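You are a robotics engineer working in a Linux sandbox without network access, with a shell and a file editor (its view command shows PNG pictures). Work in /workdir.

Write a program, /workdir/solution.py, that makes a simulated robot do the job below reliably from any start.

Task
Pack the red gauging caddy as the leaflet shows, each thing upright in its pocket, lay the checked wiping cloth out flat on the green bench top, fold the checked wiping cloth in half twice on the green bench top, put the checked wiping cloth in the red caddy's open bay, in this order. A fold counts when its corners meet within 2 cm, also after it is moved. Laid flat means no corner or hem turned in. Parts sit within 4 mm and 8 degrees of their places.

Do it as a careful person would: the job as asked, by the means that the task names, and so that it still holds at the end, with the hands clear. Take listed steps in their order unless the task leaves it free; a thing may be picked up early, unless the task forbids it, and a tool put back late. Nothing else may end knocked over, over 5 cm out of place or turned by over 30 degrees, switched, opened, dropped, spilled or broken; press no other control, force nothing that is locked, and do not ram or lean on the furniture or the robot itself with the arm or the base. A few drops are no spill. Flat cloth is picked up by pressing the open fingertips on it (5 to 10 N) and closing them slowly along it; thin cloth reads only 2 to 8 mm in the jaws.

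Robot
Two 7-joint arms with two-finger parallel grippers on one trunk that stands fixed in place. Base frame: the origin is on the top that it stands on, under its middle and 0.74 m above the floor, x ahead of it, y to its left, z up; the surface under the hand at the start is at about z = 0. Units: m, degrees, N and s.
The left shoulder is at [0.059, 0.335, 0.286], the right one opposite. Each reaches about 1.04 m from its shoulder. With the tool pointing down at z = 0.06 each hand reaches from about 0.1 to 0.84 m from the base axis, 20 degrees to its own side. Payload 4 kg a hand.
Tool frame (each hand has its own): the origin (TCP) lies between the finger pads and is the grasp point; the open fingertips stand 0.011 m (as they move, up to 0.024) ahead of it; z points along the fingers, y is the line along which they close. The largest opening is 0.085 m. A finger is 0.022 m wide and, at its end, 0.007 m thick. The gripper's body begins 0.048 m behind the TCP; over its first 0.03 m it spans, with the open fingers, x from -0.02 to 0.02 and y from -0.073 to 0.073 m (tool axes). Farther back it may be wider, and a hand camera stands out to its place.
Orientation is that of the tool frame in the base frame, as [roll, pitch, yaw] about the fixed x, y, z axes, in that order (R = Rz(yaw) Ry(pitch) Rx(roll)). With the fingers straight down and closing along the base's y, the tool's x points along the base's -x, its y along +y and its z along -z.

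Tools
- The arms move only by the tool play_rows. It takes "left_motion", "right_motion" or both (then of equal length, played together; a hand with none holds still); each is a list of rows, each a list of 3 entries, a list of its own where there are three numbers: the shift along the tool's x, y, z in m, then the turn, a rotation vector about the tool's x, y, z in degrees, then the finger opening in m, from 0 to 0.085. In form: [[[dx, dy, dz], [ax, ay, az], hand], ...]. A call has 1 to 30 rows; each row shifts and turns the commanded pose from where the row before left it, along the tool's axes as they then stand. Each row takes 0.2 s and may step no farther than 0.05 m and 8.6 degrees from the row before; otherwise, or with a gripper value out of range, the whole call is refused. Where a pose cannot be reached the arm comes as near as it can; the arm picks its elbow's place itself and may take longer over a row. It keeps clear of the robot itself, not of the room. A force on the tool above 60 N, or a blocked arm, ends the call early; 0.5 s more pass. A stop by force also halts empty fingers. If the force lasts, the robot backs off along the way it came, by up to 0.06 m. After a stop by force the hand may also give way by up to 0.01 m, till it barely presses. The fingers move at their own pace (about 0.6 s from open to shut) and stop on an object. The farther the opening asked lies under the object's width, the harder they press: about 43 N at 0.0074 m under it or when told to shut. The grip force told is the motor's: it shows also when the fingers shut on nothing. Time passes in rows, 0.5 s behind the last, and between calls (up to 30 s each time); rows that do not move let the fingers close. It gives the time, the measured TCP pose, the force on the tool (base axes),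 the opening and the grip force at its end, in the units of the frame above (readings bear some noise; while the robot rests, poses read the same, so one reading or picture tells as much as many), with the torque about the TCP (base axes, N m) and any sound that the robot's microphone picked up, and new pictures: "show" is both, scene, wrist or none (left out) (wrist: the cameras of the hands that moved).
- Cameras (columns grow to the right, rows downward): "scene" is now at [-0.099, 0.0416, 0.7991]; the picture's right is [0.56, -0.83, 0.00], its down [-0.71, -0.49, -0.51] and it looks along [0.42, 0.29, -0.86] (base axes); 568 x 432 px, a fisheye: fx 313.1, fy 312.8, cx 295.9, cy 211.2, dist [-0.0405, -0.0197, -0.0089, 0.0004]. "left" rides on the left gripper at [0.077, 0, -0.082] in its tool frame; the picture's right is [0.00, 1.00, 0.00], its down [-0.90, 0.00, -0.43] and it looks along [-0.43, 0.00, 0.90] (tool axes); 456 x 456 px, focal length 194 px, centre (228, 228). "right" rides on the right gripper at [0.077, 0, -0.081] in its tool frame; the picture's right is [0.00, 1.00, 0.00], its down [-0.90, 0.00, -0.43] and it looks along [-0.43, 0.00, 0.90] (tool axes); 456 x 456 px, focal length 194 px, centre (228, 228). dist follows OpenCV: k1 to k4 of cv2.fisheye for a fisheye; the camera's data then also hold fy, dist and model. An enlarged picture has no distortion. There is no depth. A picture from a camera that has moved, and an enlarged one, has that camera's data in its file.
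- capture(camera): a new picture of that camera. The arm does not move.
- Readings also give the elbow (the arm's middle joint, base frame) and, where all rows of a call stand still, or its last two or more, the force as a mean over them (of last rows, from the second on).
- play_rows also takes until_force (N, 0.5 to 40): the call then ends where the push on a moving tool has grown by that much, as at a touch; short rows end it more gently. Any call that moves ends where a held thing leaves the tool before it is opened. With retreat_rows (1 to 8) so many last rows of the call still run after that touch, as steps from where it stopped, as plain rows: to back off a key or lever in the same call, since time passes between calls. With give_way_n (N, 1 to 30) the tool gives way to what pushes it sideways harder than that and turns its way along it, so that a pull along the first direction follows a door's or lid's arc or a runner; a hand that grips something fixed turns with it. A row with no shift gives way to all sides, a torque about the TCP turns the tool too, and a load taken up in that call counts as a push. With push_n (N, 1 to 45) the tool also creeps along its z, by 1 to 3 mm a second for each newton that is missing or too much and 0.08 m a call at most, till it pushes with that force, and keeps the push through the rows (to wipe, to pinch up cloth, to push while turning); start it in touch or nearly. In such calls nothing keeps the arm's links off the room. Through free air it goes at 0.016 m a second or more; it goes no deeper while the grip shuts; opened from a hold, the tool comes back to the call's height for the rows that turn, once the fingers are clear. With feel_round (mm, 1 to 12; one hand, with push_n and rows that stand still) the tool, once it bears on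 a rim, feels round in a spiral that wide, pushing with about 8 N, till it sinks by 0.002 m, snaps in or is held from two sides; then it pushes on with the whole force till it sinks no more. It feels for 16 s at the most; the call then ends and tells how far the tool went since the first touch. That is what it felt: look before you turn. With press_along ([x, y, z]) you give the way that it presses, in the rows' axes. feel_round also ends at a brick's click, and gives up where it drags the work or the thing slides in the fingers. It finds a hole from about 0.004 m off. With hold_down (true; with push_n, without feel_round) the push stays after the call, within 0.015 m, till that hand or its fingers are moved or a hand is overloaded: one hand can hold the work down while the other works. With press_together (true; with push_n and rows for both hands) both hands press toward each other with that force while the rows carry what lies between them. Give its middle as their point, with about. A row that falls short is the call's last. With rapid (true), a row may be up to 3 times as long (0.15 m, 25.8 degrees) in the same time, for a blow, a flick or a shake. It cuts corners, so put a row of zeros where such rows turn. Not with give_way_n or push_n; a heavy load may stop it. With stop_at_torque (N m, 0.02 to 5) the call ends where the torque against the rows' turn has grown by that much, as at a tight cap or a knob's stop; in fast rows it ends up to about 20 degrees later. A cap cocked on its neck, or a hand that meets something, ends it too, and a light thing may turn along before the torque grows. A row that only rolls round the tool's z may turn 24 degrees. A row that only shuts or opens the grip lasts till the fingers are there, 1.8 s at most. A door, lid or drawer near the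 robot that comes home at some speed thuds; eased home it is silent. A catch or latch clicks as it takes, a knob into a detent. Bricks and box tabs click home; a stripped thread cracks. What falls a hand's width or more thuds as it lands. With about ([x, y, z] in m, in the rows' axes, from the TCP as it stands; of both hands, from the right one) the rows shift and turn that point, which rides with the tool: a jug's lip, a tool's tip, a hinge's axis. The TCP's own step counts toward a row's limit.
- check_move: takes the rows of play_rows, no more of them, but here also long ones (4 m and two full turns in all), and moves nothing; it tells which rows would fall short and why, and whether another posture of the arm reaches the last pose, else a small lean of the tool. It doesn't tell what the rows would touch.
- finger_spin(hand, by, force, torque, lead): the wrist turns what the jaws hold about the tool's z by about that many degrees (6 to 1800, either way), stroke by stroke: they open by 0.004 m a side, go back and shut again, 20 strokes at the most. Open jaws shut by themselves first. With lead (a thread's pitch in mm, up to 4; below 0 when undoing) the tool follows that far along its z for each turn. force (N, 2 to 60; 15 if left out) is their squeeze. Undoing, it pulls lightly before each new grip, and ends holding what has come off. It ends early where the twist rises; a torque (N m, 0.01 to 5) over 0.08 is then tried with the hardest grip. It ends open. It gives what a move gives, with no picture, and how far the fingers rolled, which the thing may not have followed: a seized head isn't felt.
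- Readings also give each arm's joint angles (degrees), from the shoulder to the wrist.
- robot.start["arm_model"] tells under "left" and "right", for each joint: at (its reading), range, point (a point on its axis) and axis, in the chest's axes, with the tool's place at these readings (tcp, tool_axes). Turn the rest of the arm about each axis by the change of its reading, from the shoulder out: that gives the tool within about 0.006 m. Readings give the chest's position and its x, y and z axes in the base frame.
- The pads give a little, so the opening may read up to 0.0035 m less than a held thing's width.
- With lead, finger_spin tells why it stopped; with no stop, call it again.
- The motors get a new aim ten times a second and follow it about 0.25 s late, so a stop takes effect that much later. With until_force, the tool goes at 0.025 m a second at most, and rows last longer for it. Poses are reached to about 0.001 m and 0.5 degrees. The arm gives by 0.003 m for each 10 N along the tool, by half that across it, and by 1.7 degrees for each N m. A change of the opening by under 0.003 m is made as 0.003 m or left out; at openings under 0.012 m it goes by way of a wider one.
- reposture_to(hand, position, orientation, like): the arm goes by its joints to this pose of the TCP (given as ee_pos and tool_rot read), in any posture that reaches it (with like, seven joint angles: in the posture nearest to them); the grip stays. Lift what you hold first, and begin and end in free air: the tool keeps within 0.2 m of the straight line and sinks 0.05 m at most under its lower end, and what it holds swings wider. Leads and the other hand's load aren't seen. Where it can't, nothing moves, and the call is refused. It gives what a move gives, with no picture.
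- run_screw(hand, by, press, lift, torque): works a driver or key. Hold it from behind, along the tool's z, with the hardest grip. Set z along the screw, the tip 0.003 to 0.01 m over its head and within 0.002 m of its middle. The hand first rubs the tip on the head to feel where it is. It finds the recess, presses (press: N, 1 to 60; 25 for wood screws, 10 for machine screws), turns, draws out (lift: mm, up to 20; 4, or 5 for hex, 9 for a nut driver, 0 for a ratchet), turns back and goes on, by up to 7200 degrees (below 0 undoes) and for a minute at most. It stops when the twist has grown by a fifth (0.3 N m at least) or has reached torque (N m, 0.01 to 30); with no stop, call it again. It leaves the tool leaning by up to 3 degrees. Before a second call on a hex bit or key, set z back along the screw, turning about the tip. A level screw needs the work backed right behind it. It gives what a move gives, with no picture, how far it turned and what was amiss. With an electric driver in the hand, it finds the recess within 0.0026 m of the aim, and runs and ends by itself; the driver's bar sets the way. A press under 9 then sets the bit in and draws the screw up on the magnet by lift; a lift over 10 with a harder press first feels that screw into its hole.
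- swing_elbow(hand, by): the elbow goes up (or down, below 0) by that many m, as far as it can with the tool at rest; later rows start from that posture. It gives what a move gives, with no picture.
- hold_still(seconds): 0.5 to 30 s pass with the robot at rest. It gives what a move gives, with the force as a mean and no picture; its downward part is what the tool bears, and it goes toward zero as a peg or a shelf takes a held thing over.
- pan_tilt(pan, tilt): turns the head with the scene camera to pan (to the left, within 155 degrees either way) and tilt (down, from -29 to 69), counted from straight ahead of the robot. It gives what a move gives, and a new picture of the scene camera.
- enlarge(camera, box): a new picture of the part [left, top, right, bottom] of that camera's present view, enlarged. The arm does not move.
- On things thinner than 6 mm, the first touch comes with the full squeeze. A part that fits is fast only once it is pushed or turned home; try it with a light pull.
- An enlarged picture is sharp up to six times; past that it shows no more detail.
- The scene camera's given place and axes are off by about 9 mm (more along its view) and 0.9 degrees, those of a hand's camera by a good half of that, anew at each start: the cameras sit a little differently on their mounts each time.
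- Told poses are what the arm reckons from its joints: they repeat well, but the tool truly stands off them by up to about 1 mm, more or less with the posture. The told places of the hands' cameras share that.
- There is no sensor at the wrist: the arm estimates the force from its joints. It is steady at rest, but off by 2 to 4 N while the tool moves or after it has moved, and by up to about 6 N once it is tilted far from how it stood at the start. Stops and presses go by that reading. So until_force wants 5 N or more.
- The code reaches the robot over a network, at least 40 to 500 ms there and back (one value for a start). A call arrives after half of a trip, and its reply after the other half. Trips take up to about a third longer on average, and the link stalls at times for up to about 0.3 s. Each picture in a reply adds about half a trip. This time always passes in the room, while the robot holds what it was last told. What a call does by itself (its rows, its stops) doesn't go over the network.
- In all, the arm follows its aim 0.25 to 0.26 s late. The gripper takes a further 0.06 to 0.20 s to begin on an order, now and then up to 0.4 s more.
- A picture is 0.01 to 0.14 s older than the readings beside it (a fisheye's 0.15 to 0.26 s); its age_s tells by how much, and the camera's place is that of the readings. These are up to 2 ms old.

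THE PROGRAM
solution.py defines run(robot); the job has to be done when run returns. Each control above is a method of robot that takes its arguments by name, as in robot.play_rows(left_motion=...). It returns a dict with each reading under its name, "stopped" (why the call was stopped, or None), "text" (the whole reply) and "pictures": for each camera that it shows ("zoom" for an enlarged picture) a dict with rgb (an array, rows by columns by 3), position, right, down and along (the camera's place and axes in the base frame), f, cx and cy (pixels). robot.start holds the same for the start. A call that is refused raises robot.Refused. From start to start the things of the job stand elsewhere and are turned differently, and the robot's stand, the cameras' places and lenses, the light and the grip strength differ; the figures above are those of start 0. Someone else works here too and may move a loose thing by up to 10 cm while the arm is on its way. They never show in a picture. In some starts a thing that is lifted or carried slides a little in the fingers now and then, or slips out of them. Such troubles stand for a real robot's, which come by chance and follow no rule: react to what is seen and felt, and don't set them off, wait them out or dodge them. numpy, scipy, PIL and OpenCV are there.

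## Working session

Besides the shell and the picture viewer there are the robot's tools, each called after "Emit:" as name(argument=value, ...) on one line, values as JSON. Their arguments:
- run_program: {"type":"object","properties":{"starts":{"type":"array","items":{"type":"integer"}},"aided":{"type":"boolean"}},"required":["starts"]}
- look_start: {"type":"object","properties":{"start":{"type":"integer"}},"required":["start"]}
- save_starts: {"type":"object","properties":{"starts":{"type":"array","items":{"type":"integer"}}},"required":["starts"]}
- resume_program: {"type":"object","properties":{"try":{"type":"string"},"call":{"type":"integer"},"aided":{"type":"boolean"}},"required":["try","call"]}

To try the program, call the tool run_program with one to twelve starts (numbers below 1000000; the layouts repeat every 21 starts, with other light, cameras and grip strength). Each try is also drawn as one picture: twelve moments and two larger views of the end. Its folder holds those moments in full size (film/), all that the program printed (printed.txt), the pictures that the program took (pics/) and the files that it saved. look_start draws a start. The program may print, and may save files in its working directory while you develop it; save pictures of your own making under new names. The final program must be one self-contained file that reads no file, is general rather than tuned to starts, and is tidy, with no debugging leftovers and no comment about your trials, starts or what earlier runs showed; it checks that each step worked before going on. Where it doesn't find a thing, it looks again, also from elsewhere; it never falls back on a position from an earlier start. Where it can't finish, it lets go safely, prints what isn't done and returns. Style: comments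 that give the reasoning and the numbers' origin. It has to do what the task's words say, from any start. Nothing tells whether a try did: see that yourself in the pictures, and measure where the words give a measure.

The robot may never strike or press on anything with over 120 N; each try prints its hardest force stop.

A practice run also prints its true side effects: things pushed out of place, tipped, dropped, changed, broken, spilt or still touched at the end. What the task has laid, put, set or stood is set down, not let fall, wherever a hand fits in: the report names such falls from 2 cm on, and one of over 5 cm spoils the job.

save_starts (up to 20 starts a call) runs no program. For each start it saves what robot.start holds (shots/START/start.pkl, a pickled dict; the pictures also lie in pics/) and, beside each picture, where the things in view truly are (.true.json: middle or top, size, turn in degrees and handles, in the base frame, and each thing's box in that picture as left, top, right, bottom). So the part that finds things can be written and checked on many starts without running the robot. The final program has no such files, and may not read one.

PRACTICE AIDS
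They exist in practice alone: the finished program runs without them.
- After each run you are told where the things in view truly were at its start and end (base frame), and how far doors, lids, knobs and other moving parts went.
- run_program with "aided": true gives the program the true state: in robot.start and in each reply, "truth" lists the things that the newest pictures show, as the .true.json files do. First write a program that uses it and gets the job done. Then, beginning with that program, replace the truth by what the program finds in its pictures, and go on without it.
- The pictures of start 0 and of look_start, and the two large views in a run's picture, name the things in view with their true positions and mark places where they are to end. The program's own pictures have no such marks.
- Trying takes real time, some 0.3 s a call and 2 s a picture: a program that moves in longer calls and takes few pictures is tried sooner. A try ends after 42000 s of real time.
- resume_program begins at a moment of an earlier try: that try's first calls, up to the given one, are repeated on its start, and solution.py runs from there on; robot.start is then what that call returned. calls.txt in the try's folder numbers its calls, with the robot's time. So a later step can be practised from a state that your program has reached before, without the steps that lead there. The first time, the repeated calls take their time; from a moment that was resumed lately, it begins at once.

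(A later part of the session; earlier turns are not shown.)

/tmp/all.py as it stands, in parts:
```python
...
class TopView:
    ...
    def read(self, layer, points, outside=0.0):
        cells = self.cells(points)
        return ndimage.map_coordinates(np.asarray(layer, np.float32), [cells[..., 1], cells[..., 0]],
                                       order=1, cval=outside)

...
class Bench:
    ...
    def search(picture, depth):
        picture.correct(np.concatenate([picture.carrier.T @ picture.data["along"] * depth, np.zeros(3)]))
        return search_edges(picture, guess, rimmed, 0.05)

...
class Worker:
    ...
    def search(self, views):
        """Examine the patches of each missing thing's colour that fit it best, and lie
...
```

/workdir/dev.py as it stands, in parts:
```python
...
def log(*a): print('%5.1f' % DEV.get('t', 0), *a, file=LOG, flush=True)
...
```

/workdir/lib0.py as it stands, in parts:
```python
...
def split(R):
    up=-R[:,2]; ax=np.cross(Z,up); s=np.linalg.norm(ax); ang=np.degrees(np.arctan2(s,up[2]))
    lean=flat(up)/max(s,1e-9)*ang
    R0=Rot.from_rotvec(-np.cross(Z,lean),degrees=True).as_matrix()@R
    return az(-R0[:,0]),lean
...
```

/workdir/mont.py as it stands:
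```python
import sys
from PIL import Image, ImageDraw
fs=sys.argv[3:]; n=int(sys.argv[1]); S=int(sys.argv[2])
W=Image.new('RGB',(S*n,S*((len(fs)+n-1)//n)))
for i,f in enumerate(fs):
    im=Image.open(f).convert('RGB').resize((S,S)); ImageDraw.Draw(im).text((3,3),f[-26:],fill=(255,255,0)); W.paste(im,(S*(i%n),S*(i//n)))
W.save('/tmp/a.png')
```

View /tmp/a.png

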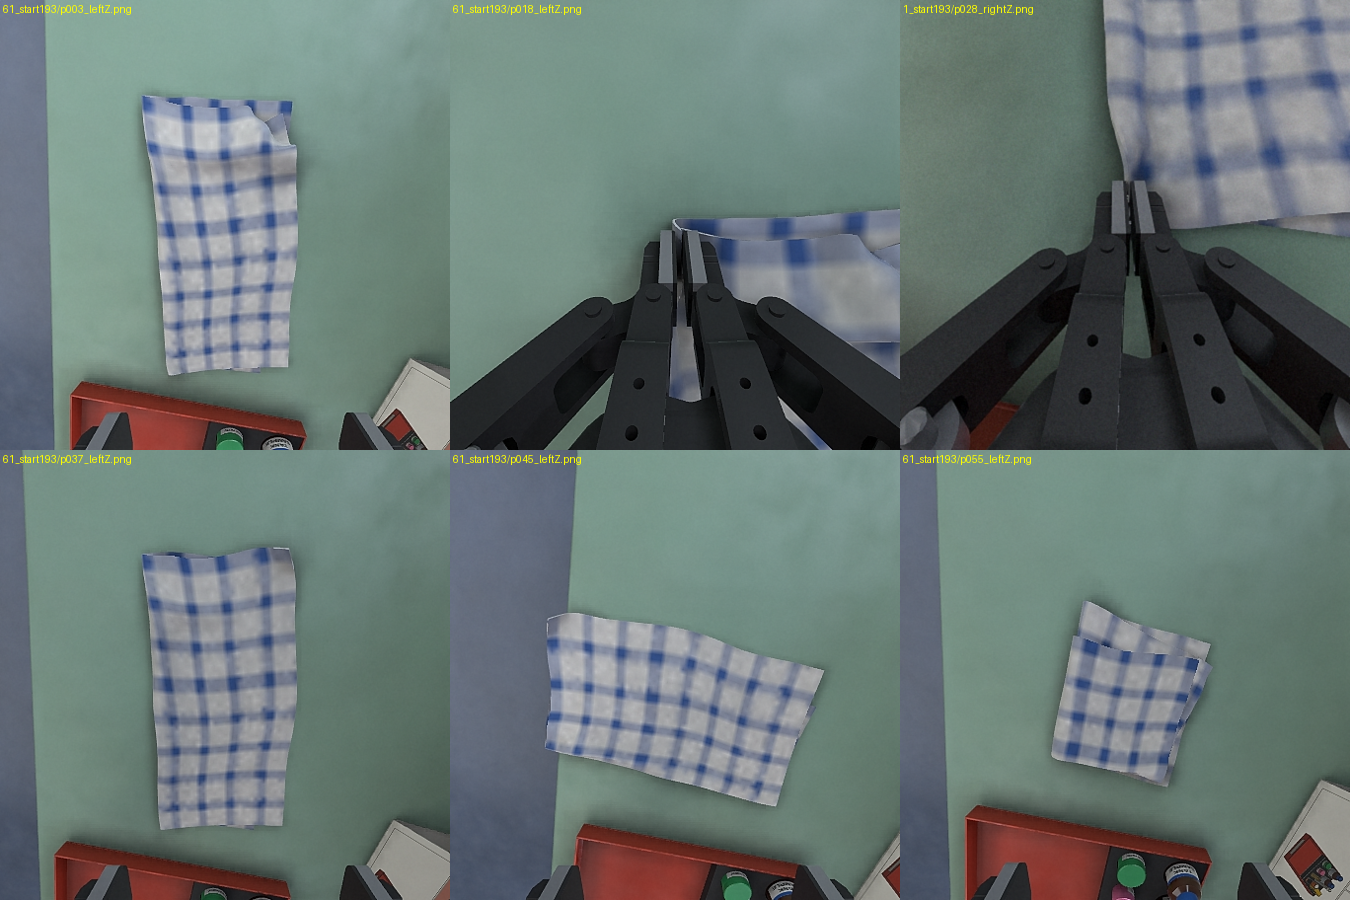

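```bash
cd /workdir; sed -n '/== fold_once/,/== fold_again/p' runs/060_start193/log.txt | cut -c1-200; echo; sed -n '/== fold_once/,/== fold_again/p' runs/060_start195/log.txt | cut -c1-200; cat t50.py; cat res.py
```

```text
369.5 == fold_once
369.5   sheet 766,85,0 yaw 14.0 true in sheet 155,160 -159,159 -152,-160 161,-148
369.5   fills True 4.7,0.5,0.6,9.6 beyond 1.9
375.4    #228 left  467.3,669.6,12.3 w 85.3 F [1.7 0.  1.3] stopped in row 1 (left hand): the force on the tool changed by as much
378.2   slide 804,144,0 [('821,170,0', 0)]
380.7 see #233 area 0.97 mid 778,108,0 edge 289.1 byaw 45.0 edge err 0.1
380.7   CL seen  892,303,1 590,225,1 670,-81,10 972,2,1 open 0.99 top 0.011
380.7   sheet 781,108,0 yaw 13.4 true in sheet 153,165 -159,158 -152,-158 161,-147
380.7   fills True 0.3,0.2,1.1,10.8 beyond 1.1
389.5    #239 left  541.7,748.2,25.4 w 37.5 F [1.6 0.9 1.6] stopped in row 1 (left hand): the force on the tool changed by as much
398.1   pinch left 918,147,0 w 2.4
398.1   CL pinched left #242 tip 920,147,4  911,287,1 603,231,1 692,-75,10 981,52,2 open 0.91 top 0.027
398.1   hem left sides [1 1] pinch - true middle -14.6,-2.5 hem len 312 [-33.  52.   9.  85.  -2.  27. -19.]
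409.9    #248 right  398.7,506.2,26.0 w 38.1 F [-2.3 -0.4  0.7] stopped in row 1 (right hand): the force on the tool changed by as muc
421.7   pinch right 654,79,0 w 2.4
421.7   CL pinched right #251 tip 656,80,8  902,284,1 596,207,1 670,-61,8 974,38,2 open 0.87 top 0.026
421.7   hem right sides [1 1] pinch - true middle 6.7,-1.1 hem len 319 [ 75.  78.  19.  33. -12.  31. -11.]
426.2   CL both PAIRS 2-1 -1,-22 3-0 -23,-11 len 294 943,-2,17 646,-74,28 650,-95,11 923,-19,22 open 0.16 top 0.173
426.2    SHORT2 right -0.3,0.5,-5.2 [ 64.  58.  12.  53. -12.  27.   2.] None
432.6   CL both PAIRS 2-1 12,-42 3-0 -18,6 len 299 934,28,1 622,-5,1 641,-44,9 916,30,11 open 0.49 top 0.039
432.6    NEAR right caddy 9
434.2   CL both PAIRS 2-1 12,-41 3-0 -17,5 len 299 934,28,1 622,-8,1 641,-46,8 916,30,8 open 0.53 top 0.036
437.3   CL both PAIRS 2-1 12,-41 3-0 -17,5 len 299 934,28,1 622,-8,1 641,-46,8 916,30,8 open 0.53 top 0.036
440.9   CL both PAIRS 2-1 12,-39 3-0 -11,11 len 304 939,44,1 626,-8,1 648,-44,7 926,52,5 open 0.54 top 0.029
450.2 see #260 area 0.53 mid 768,77,0 edge 289.2 byaw 45.0 edge err 0.2
450.2   CL seen PAIRS 2-1 12,-39 3-0 -11,11 len 304 939,44,1 626,-8,1 648,-44,7 926,52,5 open 0.54 top 0.029
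450.2 == fold_again

362.6 == fold_once
362.6   sheet 759,74,0 yaw 15.2 true in sheet 154,159 -160,158 -147,-160 162,-149
362.6   fills True 3.0,0.5,1.0,9.2 beyond 2.5
367.7    #232 left  466.6,655.8,12.5 w 85.1 F [0.1 0.8 1.3] stopped in row 1 (left hand): the force on the tool changed by as much
370.4   slide 793,135,0 [('818,177,0', 0)]
372.8 see #237 area 0.97 mid 778,113,0 edge 295.1 byaw 44.6 edge err 1.2
372.8   CL seen  890,308,-1 588,226,1 681,-77,15 977,11,1 open 0.99 top 0.015
372.8   sheet 779,116,0 yaw 16.2 true in sheet 160,154 -153,159 -148,-158 160,-157
372.8   fills True 0.2,5.7,0.3,2.9 beyond 2.1
380.4    #243 left  537.2,753.6,25.4 w 38.4 F [0.4 0.1 1.5] stopped in row 1 (left hand): the force on the tool changed by as much
383.2   pinch left 919,155,0 w 4.0
383.2   CL pinched left #246 tip 921,154,4  906,293,1 598,230,1 690,-74,14 979,47,1 open 0.93 top 0.016
383.2   hem left sides [1 1] pinch - true middle -14.5,-0.6 hem len 310 [-37.  52.   2.  84.  11.  27. -32.]
392.6    SHORT right 0.4,2.9,8.5 [73.4, 76.4, 15.0, 33.4, -11.3, 31.9, -6.6]
394.0    #252 right  397.6,501.0,24.8 w 37.6 F [-3.8 -0.4  0.3] stopped in row 1 (right hand): the force on the tool changed by as muc
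397.1   pinch right 650,78,0 w 2.9
397.1   CL pinched right #255 tip 652,80,8  903,292,1 596,214,1 668,-57,11 973,33,1 open 0.89 top 0.024
397.1   hem right sides [1 1] pinch - true middle 5.9,-1.9 hem len 317 [ 73.  78.  15.  34. -11.  31.  -6.]
401.2   CL both PAIRS 2-1 -1,-39 3-0 -2,-48 len 308 956,-4,16 652,-55,7 657,-94,8 962,-52,29 open 0.12 top 0.172
401.2    SHORT2 right -0.1,-1.7,-6.8 [ 65.  58.  12.  53. -10.  27.  -0.] None
407.6   CL both PAIRS 2-1 2,-15 3-0 2,-1 len 316 950,24,1 639,-26,1 643,-40,12 952,23,3 open 0.5 top 0.034
407.6    NEAR right caddy 10
410.0   CL both PAIRS 2-1 1,-15 3-0 3,-1 len 316 950,23,1 639,-26,1 642,-41,12 952,23,3 open 0.52 top 0.018
413.1   CL both PAIRS 2-1 1,-15 3-0 3,-1 len 316 950,23,1 639,-26,1 642,-41,12 952,23,3 open 0.52 top 0.018
417.3   CL both PAIRS 2-1 -1,-8 3-0 2,-1 len 316 950,23,1 639,-27,1 639,-35,13 952,23,3 open 0.52 top 0.017
426.2 see #264 area 0.51 mid 778,67,0 edge 295.0 byaw 44.6 edge err 1.1
426.2   CL seen PAIRS 2-1 -1,-8 3-0 2,-1 len 316 950,23,1 639,-27,1 639,-35,13 952,23,3 open 0.52 top 0.017
426.2 == fold_again
import glob,re,sys,numpy as np
def cs(l): return np.array([[int(k) for k in m] for m in re.findall(r'(-?\d+),(-?\d+),(-?\d+)',l)[-4:]],float)
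for f in sorted(sum((glob.glob('runs/%s_*/log.txt'%b) for b in sys.argv[1:]),[])):
    s=open(f).read()
    if '== fold_once' not in s: continue
    s=s[s.index('== fold_once'):]; s=s.split('== fold_again')[0]; L=s.split('\n')
    try:
        sh=[l for l in L if 'true in sheet' in l][-1]; yaw=float(re.search(r'yaw (-?[\d.]+)',sh).group(1))
        z=cs([l for l in L if 'CL seen' in l and 'PAIRS' not in l][-1])[:,2] if any('CL seen' in l and 'PAIRS' not in l for l in L) else None
        P={}
        for i,l in enumerate(L):
            m=re.match(r'\s*([\d.]+)\s+pinch (\w+) .* w ([\d.]+)',l)
            if m: P[m.group(2)]=(float(m.group(3)),float(m.group(1))-float(L[i-1].split()[0]))
        hem=[re.search(r'middle (\S+) hem len (\d+)',l).groups() for l in L if 'true middle' in l][-2:]
        both=[l for l in L if 'CL both' in l]; seen=[l for l in L if 'CL seen PAIRS' in l][0]
        pr=lambda l:' '.join(re.search(r'2-1 (\S+) 3-0 (\S+)',l).groups())
        print(f[5:8]+f[14:17],'y%2.0f'%yaw,'L %.1f %2.0fs R %.1f %2.0fs'%(*P['left'],*P['right']),hem[0][0],hem[0][1],hem[1][0],hem[1][1],'| hang',pr(both[0]),cs(both[0])[:,2].astype(int),'| end',pr(seen))
    except Exception as e: print(f,'?',e)

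def resumed(robot):
    rig = DEV['rig'] = Rig.__new__(Rig); rig.robot = Spy(robot); rig.last = robot.start; rig.metered = {'left', 'scene'}
    rig.asked = {h: min(OPEN, round(rig.width(h), 3)) if rig.width(h) > .006 else 0.0 for h in HANDS}
    rig.mount = {c: np.array(m) for c, m in {'left': [0.002908962288293068, -0.004405073305458344, -0.0048751047132505445, -0.0022774606582390555, -0.001420855450752763, 0.0006600096884834337], 'right': [-0.0003293371725881956, -0.0059149830018224644, -0.0006814643941214252, -0.0030515613170031997, 0.003234392754645187, 0.00044124530790372026], 'scene': [-0.005498955178488074, 0.002140721029829284, 0.014427351890386183, -0.009957408790998507, -0.015114374687153516, 0.02119165594704599]}.items()}; rig.card = {c: np.array(m) for c, m in {'left': [5.032788276672363, -0.05237257480621338, 0.13044977188110352], 'right': [5.008499622344971, -0.04955482482910156, 0.12486505508422852], 'scene': [4.9972124099731445, 0.011792540550231934, 0.11168169975280762]}.items()}
    rig.robot.start = dict(robot.start, **{'arm_model': {'left': {'at': [-6.49, 23.19, 34.16, 80.98, -12.87, 79.76, -139.34], 'range': [[-175.0, 175.0], [-126.0, 126.0], [-175.0, 175.0], [2.0, 145.0], [-175.0, 175.0], [-117.0, 117.0], [-175.0, 175.0]], 'point': [[0.06, 0.33, -0.1283], [0.0594, 0.3353, 0.0], [0.141, 0.351, 0.1934], [0.2271, 0.3555, 0.3854], [0.3863, 0.4846, 0.347], [0.4654, 0.5526, 0.3282], [0.4653, 0.5527, 0.1607]], 'axis': [[0.0, 0.0, -1.0], [-0.113, 0.9936, 0.0], [0.3912, 0.0445, 0.9192], [-0.6063, 0.7639, 0.221], [0.7451, 0.6428, -0.1776], [-0.653, 0.7574, 0.0019], [-0.0011, 0.0016, -1.0]], 'slides': [False, False, False, False, False, False, False], 'tcp': [0.4651, 0.553, 0.0187], 'tool_axes': [[-1.0, -0.0018, 0.0011], [-0.0018, 1.0, 0.0016], [-0.0011, 0.0016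, -1.0]]}, 'right': {'at': [48.77, 23.36, 0.49, 76.96, -0.18, 79.66, 131.8], 'range': [[-175.0, 175.0], [-126.0, 126.0], [-175.0, 175.0], [2.0, 145.0], [-175.0, 175.0], [-117.0, 117.0], [-175.0, 175.0]], 'point': [[0.06, -0.33, -0.1283], [0.064, -0.3335, 0.0], [0.1238, -0.275, 0.1932], [0.174, -0.208, 0.3863], [0.3057, -0.0507, 0.3489], [0.3749, 0.0272, 0.3299], [0.3749, 0.0273, 0.1624]], 'axis': [[0.0, 0.0, 1.0], [-0.7521, 0.659, 0.0], [-0.2614, -0.2983, -0.918], [-0.7469, 0.6649, -0.0034], [-0.6546, -0.7344, 0.1792], [-0.7465, 0.6654, -0.0003], [-0.0004, 0.0, 1.0]], 'slides': [False, False, False, False, False, False, False], 'tcp': [0.3749, 0.0273, 0.0204], 'tool_axes': [[-1.0, -0.0015, -0.0004], [-0.0015, 1.0, 0.0], [0.0004, 0.0, -1.0]]}}, 'chest position': [-0.0001, 0.0, 0.2858]})
    w = DEV['worker'] = Job(rig); DEV['tag'] = 'fold_again'
    w.room = Room(Bench(45.0, -.24, 1.24, -.42, 0.2892, (0.2892,) * 5), Place(np.array([.269, .375, 0]), 45), Place(np.array([0.548, 0.133, 0.0]), 41.0))
    return rig, w
at = lambda u, v, z=0: np.array([u, v, z]) @ BM
SH = []
def snap(view, tag):
    im = cv2.resize(np.ascontiguousarray(view.rgb[100:-100, 100:-100, ::-1]).astype(np.uint8), (330, 330)); cv2.putText(im, str(tag), (3, 14), 0, .5, (0, 0, 255), 1); SH.append(im)
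    cv2.imwrite('strip.png', np.hstack((SH + [SH[0] * 0] * 4)[:4]))
```

```bash
cd /workdir; python t50.py 056 058 060 2>&1 | cut -c1-200 | tail -50
```

```text
056153 y14 L 4.0  3s R 2.4  7s -12.9,-0.1 312 7.1,-2.0 318 | hang -6,-23 -20,-21 [17 10  7 17] | end -8,-9 -2,-8
056154 y14 L 4.0  3s R 2.8  7s -13.2,-1.9 312 6.2,-2.2 319 | hang -3,-39 -2,-33 [15 10 11 27] | end -4,-10 2,-6
056155 y 8 L 3.6  3s R 4.4  2s -12.4,-1.0 312 6.5,-3.2 317 | hang 1,-46 -22,-13 [17  4 17 18] | end -5,-6 -2,-10
056156 y14 L 2.4  7s R 2.4 12s -14.7,-1.1 310 8.5,-1.8 319 | hang -7,-21 -8,-39 [16  3  3 16] | end -5,-8 -0,-5
056157 y15 L 2.9  7s R 2.6  3s -15.6,-2.5 310 9.1,-2.8 319 | hang -5,-35 -5,-19 [15 10 10 14] | end -5,-8 -1,-6
056158 y10 L 3.5  3s R 2.9  7s -11.8,-1.1 314 8.5,-2.6 316 | hang -10,-36 -9,-15 [16  6  9 23] | end -6,-7 -4,-6
056159 y15 L 3.7  3s R 2.3  3s -14.4,-2.2 312 5.1,-2.7 317 | hang 3,-57 -5,-29 [16  9 14 25] | end -4,-6 -2,-6
056160 y18 L 3.6  3s R 3.6  7s -14.2,-3.1 309 7.6,-1.5 319 | hang -2,-27 -7,-44 [17  7  5 24] | end -2,-10 -0,-1
056161 y13 L 2.5  8s R 2.8 12s -14.0,-1.7 312 4.4,-2.4 316 | hang -2,-35 -12,-19 [20 16 15 27] | end -5,-7 2,-5
056162 y12 L 2.5  7s R 2.5 12s -13.0,-1.9 310 10.6,-1.3 320 | hang 3,-39 -6,-25 [16  9 12 17] | end -4,-8 0,-6
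056163 y16 L 3.6  3s R 3.6  7s -14.1,-2.3 310 7.9,-2.4 318 | hang -4,-16 -4,-51 [18  1  1 27] | end -3,-7 -0,-5
058164 y 8 L 2.4  7s R 2.4  7s -14.7,-1.0 312 6.7,-2.2 319 | hang -5,-45 -5,-19 [16  5 11 16] | end -2,-8 -1,-6
058165 y13 L 4.1  2s R 3.0  3s -13.8,-2.3 312 6.4,-2.5 317 | hang 2,-44 -7,-40 [17  6  8 22] | end -3,-10 0,-4
058166 y 9 L 2.3  4s R 2.3  7s -13.1,-1.5 311 3.1,-2.8 314 | hang 1,-37 -1,-12 [16  6 11 24] | end -0,-5 2,-3
058167 y13 L 4.1  3s R 4.1  3s -14.1,-2.3 312 6.8,-3.3 316 | hang -2,-46 -4,-35 [16  8  9 21] | end -1,-11 -1,0
058168 y12 L 2.3  8s R 2.3 12s -14.4,-2.6 311 12.6,-2.4 321 | hang -4,-40 -5,-23 [17  7 14 14] | end -5,-8 -2,-5
058169 y 9 L 2.4  8s R 2.4 12s -14.7,-0.2 309 5.4,-0.6 317 | hang -4,-57 -21,-13 [19  6 12 22] | end -7,-8 -3,-10
058170 y 4 L 2.4  7s R 2.4  7s -19.0,-1.6 314 5.6,-2.2 317 | hang -1,-44 -10,-33 [14 14 14 16] | end -5,-8 -7,-4
058172 y 7 L 3.9  2s R 2.4  7s -14.3,-3.4 314 6.3,-2.5 317 | hang -4,-39 -5,-20 [15  5 10 20] | end -5,-7 -2,-5
058173 y 6 L 4.4 11s R 2.3  7s -13.7,-2.5 315 6.4,-3.2 318 | hang -0,-43 -4,-25 [16  4 10 20] | end -3,-8 -2,-6
058174 y13 L 2.6  2s R 2.6  7s -13.2,-3.1 309 6.1,-0.8 316 | hang -5,-39 0,-47 [19  5  7 30] | end -3,-10 1,-7
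058175 y15 L 4.0  3s R 2.4  3s -14.3,-2.2 311 10.2,-2.0 319 | hang -1,-41 -6,-40 [17  8  8 22] | end -6,-8 -2,-6
058176 y12 L 3.6  3s R 4.1  2s -14.1,-1.6 309 9.9,-2.8 318 | hang -3,-43 -22,-31 [19  6  8 18] | end -6,-9 -2,-8
060189 y14 L 4.2  8s R 2.7  3s -15.8,-2.1 309 4.7,-2.2 318 | hang -3,-30 -3,-35 [15  9  9 23] | end -2,-9 1,-3
060190 y 7 L 3.7  2s R 2.2  4s -12.4,-0.6 311 4.5,-2.7 316 | hang -2,-34 -22,-26 [20  7  9 17] | end -6,-7 -1,-9
060191 y12 L 2.3  7s R 2.3  4s -14.2,-0.3 311 6.9,-2.6 317 | hang -7,-42 -3,-22 [16  6 11 15] | end -4,-5 -2,-6
060192 y14 L 4.3  3s R 5.2  3s -14.2,-2.7 311 3.9,-3.3 317 | hang -2,-40 -6,-34 [15 10 11 26] | end -1,-7 1,-2
060193 y13 L 2.4  9s R 2.4 12s -14.6,-2.5 312 6.7,-1.1 319 | hang -1,-22 -23,-11 [17 28 11 22] | end 12,-39 -11,11
060194 y10 L 2.4  3s R 2.4  7s -13.1,-2.3 311 6.4,-1.0 317 | hang -1,-36 -14,-17 [18  7 10 21] | end -6,-9 -2,-10
060195 y16 L 4.0  3s R 2.9  3s -14.5,-0.6 310 5.9,-1.9 317 | hang -1,-39 -2,-48 [16  7  8 29] | end -1,-8 2,-1
060196 y11 L 2.3  8s R 2.3  2s -13.6,-1.7 313 4.6,-0.5 315 | hang 1,-54 -14,-11 [17  6 17 27] | end -9,-7 -4,-6
060197 y 7 L 2.4 10s R 2.8 16s -13.8,-1.8 313 5.6,-2.8 315 | hang -1,-41 -7,-33 [16  9 11 27] | end -2,-12 -1,0
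060198 y 4 L 4.0  3s R 2.2  2s -12.9,-1.1 311 6.2,-1.6 317 | hang -2,-32 -1,-37 [17  7  9 27] | end -4,-6 3,-3
060199 y16 L 2.3  3s R 2.3  3s -14.5,-3.0 313 6.5,-1.9 318 | hang 7,-42 -6,-23 [16  8 11 23] | end -5,-8 1,-3
060200 y13 L 4.2  2s R 4.9  3s -14.7,-1.7 312 6.3,-1.8 318 | hang -6,-32 -8,-35 [16  3  6 22] | end -7,-8 -1,-6
```

```bash
cd /workdir; cat > t51.py <<'E'
import glob,re,sys,numpy as np
def cs(l): return np.array([[int(k) for k in m] for m in re.findall(r'(-?\d+),(-?\d+),(-?\d+)',l)[-4:]],float)
for f in sorted(sum((glob.glob('runs/%s_*/log.txt'%b) for b in sys.argv[1:]),[])):
    s=open(f).read()
    if '== fold_once' not in s: continue
    s=s[s.index('== fold_once'):]; s=s.split('== fold_again')[0]; L=s.split('\n')
    l=[l for l in L if 'CL pinched right' in l][-1]; c=cs(l); tip=np.array([int(k) for k in re.search(r'tip (\S+)',l).group(1).split(',')]); n=re.search(r'#(\d+)',l).group(1)
    both=[l for l in L if 'CL both' in l]
    print(f[5:17],n,'d1 %.0f d2 %.0f d12 %.0f'%(np.linalg.norm((c[1]-tip)[:2]),np.linalg.norm((c[2]-tip)[:2]),np.linalg.norm((c[2]-c[1])[:2])),'hang z1',cs(both[0])[1,2])
E
python t51.py 056 058 060; python mont.py 3 450 runs/060_start193/p251_rightZ.png runs/060_start195/p255_rightZ.png $(ls runs/060_start193/p*rightZ.png | tail -2) runs/060_start193/p260_leftZ.png runs/060_start195/p264_leftZ.png
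```

```text
056_start153 253 d1 145 d2 141 d12 284 hang z1 10.0
056_start154 275 d1 144 d2 136 d12 277 hang z1 10.0
056_start155 258 d1 148 d2 139 d12 285 hang z1 4.0
056_start156 304 d1 145 d2 133 d12 275 hang z1 3.0
056_start157 260 d1 146 d2 132 d12 275 hang z1 10.0
056_start158 263 d1 144 d2 136 d12 276 hang z1 6.0
056_start159 264 d1 145 d2 139 d12 282 hang z1 9.0
056_start160 262 d1 147 d2 142 d12 287 hang z1 7.0
056_start161 252 d1 145 d2 130 d12 273 hang z1 16.0
056_start162 257 d1 144 d2 141 d12 283 hang z1 9.0
056_start163 250 d1 147 d2 141 d12 285 hang z1 1.0
058_start164 421 d1 145 d2 139 d12 281 hang z1 5.0
058_start165 937 d1 145 d2 140 d12 282 hang z1 6.0
058_start166 396 d1 145 d2 131 d12 274 hang z1 6.0
058_start167 1253 d1 146 d2 139 d12 282 hang z1 8.0
058_start168 548 d1 145 d2 140 d12 281 hang z1 7.0
058_start169 1014 d1 145 d2 139 d12 281 hang z1 6.0
058_start170 436 d1 145 d2 140 d12 284 hang z1 14.0
058_start172 391 d1 145 d2 130 d12 271 hang z1 5.0
058_start173 322 d1 147 d2 139 d12 283 hang z1 4.0
058_start174 240 d1 144 d2 134 d12 276 hang z1 5.0
058_start175 740 d1 147 d2 141 d12 285 hang z1 8.0
058_start176 367 d1 146 d2 140 d12 283 hang z1 6.0
060_start189 271 d1 144 d2 141 d12 283 hang z1 9.0
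060_start190 256 d1 143 d2 135 d12 275 hang z1 7.0
060_start191 276 d1 144 d2 136 d12 278 hang z1 6.0
060_start192 310 d1 146 d2 136 d12 279 hang z1 10.0
060_start193 251 d1 140 d2 142 d12 278 hang z1 28.0
060_start194 252 d1 145 d2 141 d12 284 hang z1 7.0
060_start195 255 d1 145 d2 138 d12 280 hang z1 7.0
060_start196 260 d1 145 d2 138 d12 281 hang z1 6.0
060_start197 258 d1 145 d2 140 d12 283 hang z1 9.0
060_start198 262 d1 147 d2 139 d12 284 hang z1 7.0
060_start199 257 d1 146 d2 138 d12 280 hang z1 8.0
060_start200 261 d1 147 d2 140 d12 284 hang z1 3.0
```

View /tmp/a.png

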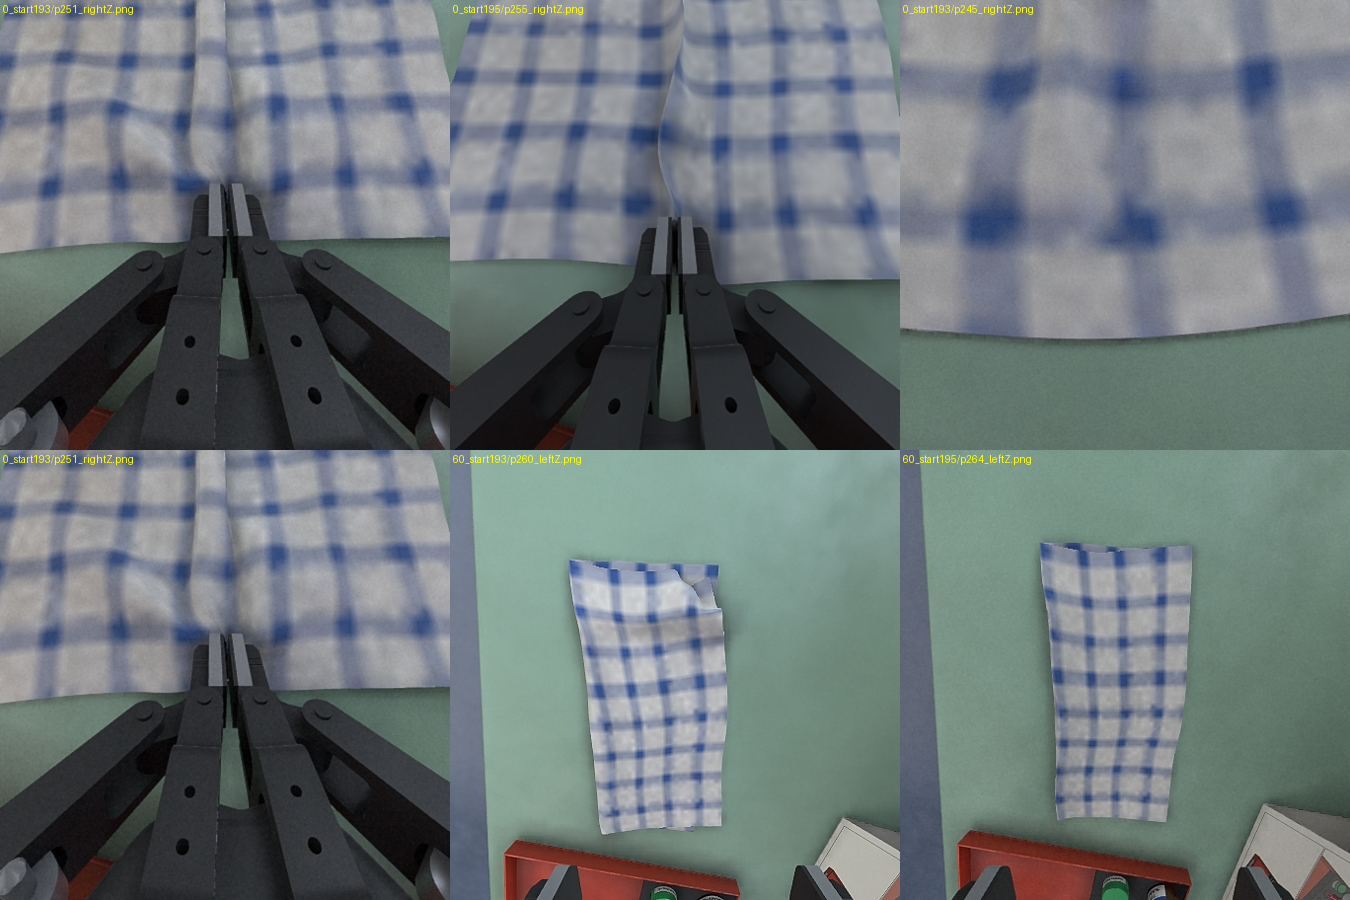

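```bash
cd /workdir; cat src/p0.py
```

```text
"""Pack the gauging caddy, then spread, fold and stow the wiping cloth.

Lengths are in metres and angles in degrees, in the robot's base frame unless
said otherwise. Every place is found in the pictures; only the sizes of the
things and of the robot are built in.
"""
import copy
import itertools
from dataclasses import dataclass

import cv2
import numpy as np
from scipy import ndimage
from scipy.optimize import least_squares
from scipy.spatial.transform import Rotation


class GiveUp(Exception):
    """A step has failed and cannot be put right."""


# ---------------------------------------------------------------- geometry

UP = np.array([0.0, 0.0, 1.0])
NO_LEAN = np.zeros(3)
HANDS = ("left", "right")
OTHER = {"left": "right", "right": "left"}
SHOULDER = {"left": np.array([0.059, 0.335, 0.286]),
            "right": np.array([0.059, -0.335, 0.286])}
# From the arm model: the wrist lies 0.31 behind the TCP, and the elbow's range
# keeps it 0.245 to 0.729 from the shoulder. Both ends are given a margin.
WRIST_TO_TCP = 0.31
WRIST_RANGE = (0.258, 0.703)
OPEN = 0.085


def length(v):
    return float(np.linalg.norm(v))


def unit(v):
    return np.asarray(v, float) / length(v)


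def flat(v):
    """The point or vector, or several, with the height taken away."""
    return np.asarray(v, float)[..., :2] @ np.eye(2, 3)


def bearing(v):
    return float(np.degrees(np.arctan2(v[1], v[0])))


def towards(angle):
    """The level unit vector with that bearing."""
    return np.array([np.cos(np.radians(angle)), np.sin(np.radians(angle)), 0.0 * angle])


def wrap(angle):
    return (angle + 180) % 360 - 180


def left_of(v):
    return np.array([-v[1], v[0], 0.0])


def yawed(angle):
    """The rotation matrix about the upright axis."""
    return np.array([towards(angle), towards(angle + 90), UP]).T


def tilted(lean):
    """The rotation that tips the upright axis along `lean`, by its length."""
    return Rotation.from_rotvec(left_of(lean), degrees=True).as_matrix()


def attitude(heading, lean=NO_LEAN):
    """The tool's rotation: fingers down, its camera on the side away from
    `heading`, and then its body tipped along the level vector `lean`."""
    return tilted(lean) @ yawed(heading) @ np.diag([-1.0, 1.0, -1.0])


def heading_and_lean(rot):
    """The inverse of attitude()."""
    body = -rot[:, 2]
    spread = length(body[:2])
    lean = flat(body) / max(spread, 1e-9) * np.degrees(np.arctan2(spread, body[2]))
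    return bearing(-(tilted(-lean) @ rot)[:, 0]), lean


def wrist_turn(hand, point, heading):
    """How far the last joint stands from its stop, 0 to 360. It cannot pass
    the heading that points straight away from the arm's own base."""
    return (heading - bearing(point - SHOULDER[hand])) % 360


def wrist_distance(hand, point, rot):
    return length(point - rot[:, 2] * WRIST_TO_TCP - SHOULDER[hand])


def in_reach(hand, point, rot):
    return WRIST_RANGE[0] <= wrist_distance(hand, point, rot) <= WRIST_RANGE[1]


def lean_to_reach(hand, point):
    """The least lean, to or from the arm's base, that brings a TCP in reach."""
    outward = unit(flat(point - SHOULDER[hand]))
    for angle in sorted(range(-60, 45), key=abs):
        rot = attitude(0, outward * angle)
        if in_reach(hand, point, rot):
            return outward * angle
    return NO_LEAN


def fingertip(opening):
    """How far the fingertips stand ahead of the TCP. They swing on links of
    0.057, from 0.011 when open to 0.024 when shut."""
    return 0.024 - 0.057 * (0.995 - np.sqrt(1 - (opening / 0.114 - 0.1) ** 2))


@dataclass
class Place:
    """Where something stands: its foot's middle and its turn."""
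    at: np.ndarray
    yaw: float = 0.0

    def world(self, points):
        return np.asarray(points) @ yawed(self.yaw).T + self.at

    def local(self, points):
        return (np.asarray(points) - self.at) @ yawed(self.yaw)

    def moved(self, change):
        """This place shifted by change[:2] and turned by change[2], if given."""
        return Place(self.at + flat(change), self.yaw + sum(change[2:]))


# ---------------------------------------------------------------- pictures

class Picture:
    """A picture with its camera's place, corrected by the mount's error: a
    shift and a rotation vector (radians) in the axes of `carrier`. `card` holds
    the bench top's tones as this camera shows them."""

    def __init__(self, data, carrier, error, card):
        self.data, self.card = data, card
        self.rgb = data["rgb"].astype(np.float32)
        self.clipped = (self.rgb.min(-1) > 249).mean()
        self.carrier = carrier
        self.correct(error)

    def correct(self, error):
        data = self.data
        twist = Rotation.from_rotvec(self.carrier @ error[3:]).as_matrix()
        self.eye = np.array(data["position"]) + self.carrier @ error[:3]
        self.axes = np.array([data["right"], data["down"], data["along"]]) @ twist.T

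    def pixel(self, points):
        """Column and row of points; whole numbers are the pixels' middles."""
        data = self.data
        seen = (points - self.eye) @ self.axes.T
        if data.get("model") == "fisheye":
            radius = np.maximum(np.hypot(seen[..., 0], seen[..., 1]), 1e-9)
            angle = np.arctan2(radius, seen[..., 2])
            bend = 1 + sum(k * angle ** (2 * i + 2) for i, k in enumerate(data["dist"]))
            # Beyond 1.1 rad the lens formula folds back into the picture.
            scale = np.where(angle < 1.1, angle * bend / radius, 1e6)
        else:
            scale = 1 / np.maximum(seen[..., 2], 1e-6)
        focal = [data["f"], data.get("fy", data["f"])]
        return seen[..., :2] * scale[..., None] * focal + [data["cx"] - 0.5, data["cy"] - 0.5]

    def on_level(self, pixels, height):
        """Where the rays of pixels meet a level (for pictures without distortion)."""
        data = self.data
        slope = (pixels + 0.5 - [data["cx"], data["cy"]]) / data["f"]
        rays = slope @ self.axes[:2] + self.axes[2]
        return self.eye + rays * ((height - self.eye[2]) / rays[..., 2])[..., None]


def tones(rgb):
    """Lightness, warmth and greenness, as logarithms: exposure and colour cast
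    then only add a constant to each."""
    red, green, blue = np.moveaxis(np.log(rgb), -1, 0)
    return np.stack([green, (red - blue) / 2, green - (red + blue) / 2], -1)


BENCH_WARM, BENCH_GREEN = -0.03, 0.14  # the bench top's tones next to white paper


def bench_tones(rgb, about=None):
    """The bench top serves as the grey card for exposure and colour cast. Without a hint
    it is taken to be the greenest tenth of the picture, less its small vivid things."""
    sample = tones(cv2.blur(np.float32(rgb), (5, 5))[::4, ::4] + 4).reshape(-1, 3)
    sample = sample[sample[:, 0] > 4.0]
    if about is None:
        about = np.median(sample[np.argsort(-sample[:, 2])[len(sample) // 50:len(sample) // 10]], 0) - [0, 0, 0.015]
    bench = (abs(sample[:, 1] - about[1]) < 0.14) & (abs(sample[:, 2] - about[2] - 0.03) < 0.08)
    return np.median(sample[bench], 0) if bench.sum() > 50 else about


class TopView:
    """A picture redrawn on a level plane, as a map with square cells. Taller
    things appear as the shadows that a lamp at the camera would cast."""

    def __init__(self, picture, centre, half, cell, height=0.0):
        self.eye, self.cell, self.height = picture.eye, cell, height
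        self.origin = flat(centre) - [half, half, -height]
        size = int(2 * half / cell) + 1
        self.grid = self.points(np.dstack(np.meshgrid(np.arange(size), np.arange(size))))
        source = picture.pixel(self.grid).astype(np.float32)
        limit = np.array(picture.rgb.shape[1::-1]) - 1
        self.seen = ((source >= 0) & (source <= limit)).all(-1)
        self.rgb = cv2.remap(picture.rgb, np.clip(source, -9, 9999), None, cv2.INTER_LINEAR)
        light, warm, green = bench_tones(picture.rgb, picture.card) - [0, BENCH_WARM, BENCH_GREEN]
        smooth = cv2.GaussianBlur(self.rgb, (0, 0), 0.8)
        balanced = (smooth + 4) / np.exp([light + warm - green, light, light - warm - green], dtype=np.float32)
        # A clipped colour is at least as strong as the other two, so white stays white under a cast.
        balanced = np.where(smooth > 249, balanced.max(-1, keepdims=True), balanced)
        self.light, self.warm, self.green = np.moveaxis(tones(balanced), -1, 0)

    def points(self, cells):
        cells = np.asarray(cells, float)
        return self.origin + self.cell * np.concatenate([cells, cells[..., :1] * 0], -1)

    def cells(self, points):
        """The cells that hide, or are hidden by, points at any height."""
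        rays = points - self.eye
        stretch = (self.height - self.eye[2]) / np.minimum(rays[..., 2:], -1e-3)
        return (self.eye + rays * stretch - self.origin)[..., :2] / self.cell

    def read(self, layer, points, outside=0.0):
        cells = self.cells(points)
        return ndimage.map_coordinates(np.asarray(layer, np.float32), [cells[..., 1], cells[..., 0]],
                                       order=1, cval=outside)

    def coloured(self, hue, span, strength):
        """Cells whose hue (0 orange, 90 green, 180 blue) is that, and strong enough."""
        off = wrap(np.degrees(np.arctan2(self.green, self.warm)) - hue)
        return self.seen & (abs(off) < span) & (np.hypot(self.green, self.warm) > strength)

    def bench(self):
        return (self.seen & (abs(self.green - BENCH_GREEN) < 0.075) & (abs(self.warm - BENCH_WARM) < 0.1)
                & (self.light > -0.9))

    def disc(self, diameter):
        size = 2 * max(1, round(diameter / self.cell / 2)) + 1
        return cv2.getStructuringElement(cv2.MORPH_ELLIPSE, (size, size))

    def opened(self, mask, diameter):
        """The mask without its parts narrower than that."""
        return cv2.morphologyEx(mask.astype(np.uint8), cv2.MORPH_OPEN, self.disc(diameter)) > 0

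    def closed(self, mask, diameter):
        """The mask with its gaps narrower than that filled."""
        return cv2.morphologyEx(mask.astype(np.uint8), cv2.MORPH_CLOSE, self.disc(diameter)) > 0

    def grown(self, mask, diameter):
        return cv2.dilate(mask.astype(np.uint8), self.disc(diameter)) > 0

    def silhouette(self, points):
        """The mask of the cells that a convex body covers."""
        mask = np.zeros(self.seen.shape, np.uint8)
        corners = np.clip(hull(self.cells(points)), -30000, 30000)
        return cv2.fillConvexPoly(mask, np.round(corners).astype(np.int32), 1) > 0

    def blobs(self, mask, least_area):
        """The outlines of a mask's connected parts, as cells, largest first."""
        found, _ = cv2.findContours(mask.astype(np.uint8), cv2.RETR_EXTERNAL, cv2.CHAIN_APPROX_SIMPLE)
        found = [c[:, 0].astype(np.float32) for c in found
                 if cv2.contourArea(c) * self.cell ** 2 > least_area]
        return sorted(found, key=cv2.contourArea, reverse=True)


def hull(cells):
    return cv2.convexHull(np.asarray(cells, np.float32))[:, 0]


def overlap(one, other):
    """The shared area of two convex outlines over the area that either covers."""
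    shared, _ = cv2.intersectConvexConvex(one, other)
    return shared / max(cv2.contourArea(one) + cv2.contourArea(other) - shared, 1e-9)


COMPASS = np.array([towards(a)[:2] for a in range(0, 360, 10)]).T


def fit_outline(view, blob, points, start, turns, tolerance):
    """Shift (and turn) a convex body until its silhouette reaches as far as the
    blob in every direction. Directions that are off by more than the tolerance
    count little, so a part may be hidden. Gives the place and the overlap."""
    reach = (blob @ COMPASS).max(0) + 0.5

    def outline(change):
        return view.cells(start.moved(change).world(points))

    def misfit(change):
        return ((outline(change) @ COMPASS).max(0) - reach) * view.cell

    steps = np.array([0.0002, 0.0002, 0.2][:2 + turns])
    change = np.zeros(len(steps))
    for softness in (8, 4, 2, 1, 1, 1):
        error = misfit(change)
        slopes = np.array([misfit(change + step) - error for step in np.diag(steps)]).T
        weight = 1 / np.hypot(1, error / (tolerance * softness))
        change = change - steps * np.linalg.lstsq(slopes * weight[:, None], error * weight, rcond=1e-3)[0]
    return start.moved(change), overlap(hull(outline(change)), hull(blob))


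def climb(score, place, step, least):
    """The nearest best place, by steps that halve whenever none of them helps."""
    best = score(place)
    while step >= least:
        tries = [place.moved(np.multiply(way, [step, step, step * 400]))
                 for way in itertools.product((-1, 0, 1), repeat=3) if any(way)]
        scores = [score(other) for other in tries]
        if max(scores) > best:
            best, place = max(scores), tries[int(np.argmax(scores))]
        else:
            step /= 2
    return place, best


def fit_marks(view, marks, starts):
    """The place where a thing's marks (pairs of a mask and of points that should
    lie in it) fit best, and the share that do. Blurred masks draw it near first."""
    fits = [(place, 0.0) for place in starts]
    for blur, keep in ((0.015, 6), (0.007, 3), (0.003, 1)):
        layers = [(cv2.GaussianBlur(mask.astype(np.float32), (0, 0), blur / view.cell), points)
                  for mask, points in marks]

        def score(place):
            return np.mean([view.read(layer, place.world(points)).mean() for layer, points in layers])

        places = sorted((place for place, _ in fits), key=score, reverse=True)[:keep]
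        fits = [climb(score, place, blur, blur / 4) for place in places]
    return fits[0] if fits else (None, 0.0)
```

```bash
cd /workdir; cat src/p1.py; cat t49.py | head -30
```

```text
# ---------------------------------------------------------------- moving and looking

# The robot stops with these words also when cloth that clung to an open finger drops off.
LEFT_THE_TOOL = "left the tool"


def turning(begin, change, count):
    """The tool's rotation before each of `count` even steps of its heading and
    lean, and each step as a rotation vector in the tool's own axes."""
    rots = np.array([attitude(state[0], state[1:]) for state in np.linspace(begin, begin + change, count + 1)])
    return rots[:-1], Rotation.from_matrix(np.swapaxes(rots[:-1], 1, 2) @ rots[1:]).as_rotvec(degrees=True)


class Rig:
    """The robot, driven by poses in the base frame. A way is a list of stations:
    the TCP's place, the tool's rotation and the opening (None: as before)."""

    def __init__(self, robot):
        self.robot = robot
        self.last = robot.start
        self.asked = {hand: OPEN for hand in HANDS}
        self.mount = {camera: np.zeros(6) for camera in HANDS + ("scene",)}
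        self.card = {camera: bench_tones(robot.start["pictures"][camera]["rgb"]) for camera in self.mount}
        self.metered = set()

    def pose(self, hand):
        rot = Rotation.from_euler("xyz", self.last[hand + "_tool_rot"], degrees=True)
        return np.array(self.last[hand + "_ee_pos"]), rot.as_matrix()

    def is_at(self, hand, point, within):
        return length(self.pose(hand)[0] - point) < within

    def is_turned(self, hand, rot):
        return Rotation.from_matrix(self.pose(hand)[1].T @ rot).magnitude() < np.radians(4)

    def width(self, hand):
        return self.last[hand + "_grip_width"]

    def rows(self, ways, step, turn):
        """Rows for one or both hands along their ways, in step with each other.
        The tool turns the way round that keeps the last joint off its stop."""
        rows = {hand: [] for hand in ways}
        now = {hand: (*self.pose(hand), self.asked[hand]) for hand in ways}
        for stations in zip(*ways.values()):
            legs, count = {}, 1
            for hand, (goal, rot, opening) in zip(ways, stations):
                point, before, was = now[hand]
                now[hand] = (goal, before if rot is None else rot, was if opening is None else opening)
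                (heading, lean), (new_heading, new_lean) = map(heading_and_lean, (before, now[hand][1]))
                swing = (wrist_turn(hand, goal, new_heading) - wrist_turn(hand, point, heading)
                         + wrap(bearing(goal - SHOULDER[hand]) - bearing(point - SHOULDER[hand])))
                legs[hand] = (goal - point, np.array([heading, *lean]), np.array([swing, *(new_lean - lean)]))
                # Turning and leaning add up unevenly, so the fastest quarter counts.
                angle = 4.12 * np.linalg.norm(turning(*legs[hand][1:], 4)[1], axis=1).max()
                count = max(count, int(np.ceil(max(length(goal - point) / step, angle / turn))))
            for hand, (shift, begin, change) in legs.items():
                rows[hand] += [[(rot.T @ shift / count).tolist(), twist.tolist(), float(now[hand][2])]
                               for rot, twist in zip(*turning(begin, change, count))]
        return rows

    def play(self, rows, **options):
        """Play rows, 30 to a call. Gives the reason for an early stop, or None."""
        for first in range(0, len(next(iter(rows.values()))), 30):
            part = {hand + "_motion": rows[hand][first:first + 30] for hand in rows}
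            self.last = self.robot.play_rows(**part, **options)
            for hand in rows:
                self.asked[hand] = part[hand + "_motion"][-1][2]
            if self.last["stopped"]:
                return self.last["stopped"]
        return None

    def move(self, hand, way, step=0.045, turn=8.3, **options):
        """A row may step 0.05 and turn 8.6 degrees; the defaults stay just under."""
        return self.play(self.rows({hand: way}, step, turn), **options)

    def jaws(self, hand, openings, **options):
        """Stand still and go through these openings, one to a row."""
        return self.play({hand: [[[0, 0, 0], [0, 0, 0], float(w)] for w in openings]}, **options)

    def rise(self, hand, height, opening=None):
        """Go straight up to that height, unless the TCP is higher already."""
        point = self.pose(hand)[0]
        way = [(flat(point) + UP * max(height, point[2]), None, opening)]
        if LEFT_THE_TOOL in (self.move(hand, way) or ""):
            self.move(hand, way)

    def joints(self, hand):
        return np.array(self.last[hand + "_joint angles"])

    def is_twisted(self, hand):
        """Rows let the elbow drift to one side, until a joint meets its stop."""
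        return abs(self.joints(hand)[2]) > 40

    def pose_at(self, hand, joints):
        """The tool's pose at these joint angles, by the arm's model."""
        model = self.robot.start["arm_model"][hand]
        point, rot = np.array(model["tcp"]), np.array(model["tool_axes"]).T
        for axis, on, at, angle in list(zip(model["axis"], model["point"], model["at"], joints))[::-1]:
            turn = Rotation.from_rotvec(unit(axis) * (angle - at), degrees=True).as_matrix()
            point, rot = on + turn @ (point - on), turn @ rot
        return point + self.robot.start["chest position"], rot

    def untwist(self, hand, point, rot):
        """Go by the joints to a pose in free air, with the elbow straight over the
        line from shoulder to wrist. The two arms count their turns opposite ways.
        Where the robot refuses so wide a swing, it is made in parts."""
        sign = 1 if hand == "right" else -1
        swing = bearing(point - rot[:, 2] * WRIST_TO_TCP - SHOULDER[hand])
        roll = wrist_turn(hand, point, heading_and_lean(rot)[0]) - 180
        like = np.array([sign * swing, 20, 0, 70, 0, 90 - length(heading_and_lean(rot)[1]) * 0.7, sign * roll])
        for parts in (1, 3, 5):
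            between = np.linspace(self.joints(hand), like, parts + 1)[1:]
            try:
                for joints, (at, turned) in zip(between, [self.pose_at(hand, q) for q in between[:-1]] + [(point, rot)]):
                    self.last = self.robot.reposture_to(
                        hand=hand, position=at.tolist(), like=joints.tolist(),
                        orientation=Rotation.from_matrix(turned).as_euler("xyz", degrees=True).tolist())
                return
            except self.robot.Refused:
                continue

    def can_follow(self, hand, way):
        rows = self.rows({hand: way}, 1.0, 60)[hand]
        try:
            reply = self.robot.check_move(**{hand + "_motion": rows})
        except self.robot.Refused:
            return False
        return not reply.get(hand + " hand would fall short")

    def picture(self, camera, data):
        axes = np.array([data["right"], data["down"], data["along"]]).T
        carrier = axes if camera == "scene" else self.pose(camera)[1]
        return Picture(data, carrier, self.mount[camera], self.card[camera])

    def look(self, camera):
        return self.picture(camera, self.robot.capture(camera=camera)["pictures"][camera])

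    def enlarge(self, camera, wide, middle, half):
        size = np.array(wide.rgb.shape[1::-1])
        half = int(np.clip(half, 40, size.min() // 2))
        x, y = np.clip(middle, half, size - half).astype(int).tolist()
        reply = self.robot.enlarge(camera=camera, box=[x - half, y - half, x + half, y + half])
        return self.picture(camera, reply["pictures"]["zoom"])

    def meter(self, camera, wide):
        """A camera's enlargements keep the exposure of their first three. In strong
        light these show the brightest patch, or the bench would later clip to white."""
        self.metered.add(camera)
        brightness = cv2.blur(wide.rgb[..., 1], (81, 81))
        for _ in range(3 * (brightness.max() > 170)):
            self.enlarge(camera, wide, np.unravel_index(brightness.argmax(), brightness.shape)[::-1], 40)

    def look_closely(self, camera, wide, points):
        """An enlarged picture of the part of `wide` that shows these points. The
        exposure flickers by a tenth, so a much clipped one is taken again."""
        if camera not in self.metered:
            self.meter(camera, wide)
        pixels, pictures = wide.pixel(points), []
        while len(pictures) < 4 and all(picture.clipped > 0.15 for picture in pictures):
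            pictures.append(self.enlarge(camera, wide, (pixels.min(0) + pixels.max(0)) / 2,
                                         np.ptp(pixels, axis=0).max() / 2 + 6))
        return min(pictures, key=lambda picture: picture.clipped)
import glob,re,sys
for f in sorted(sum((glob.glob('runs/%s_*/log.txt'%b) for b in sys.argv[1:]),[])):
    s=open(f).read()
    if '== stow' not in s: continue
    s=s[s.index('== stow'):]; L=s.split('\n')
    for i,l in enumerate(L):
        if 'overhang' in l:
            w=re.search(r'w ([\d.]+)',l).group(1); g=L[i+1]; c=[list(map(int,x.split(','))) for x in re.findall(r'-?\d+,-?\d+,-?\d+',g)][-4:]
            end=re.findall(r'CL END (\S* \S*)',s)
            print(f[5:8]+f[14:17],'w',w,'over',[p[1]-289 for p in c],'z',[p[2] for p in c],'|',re.search(r'SPREAD \d+|$',g).group(0),'>',end[0] if end else None)
```

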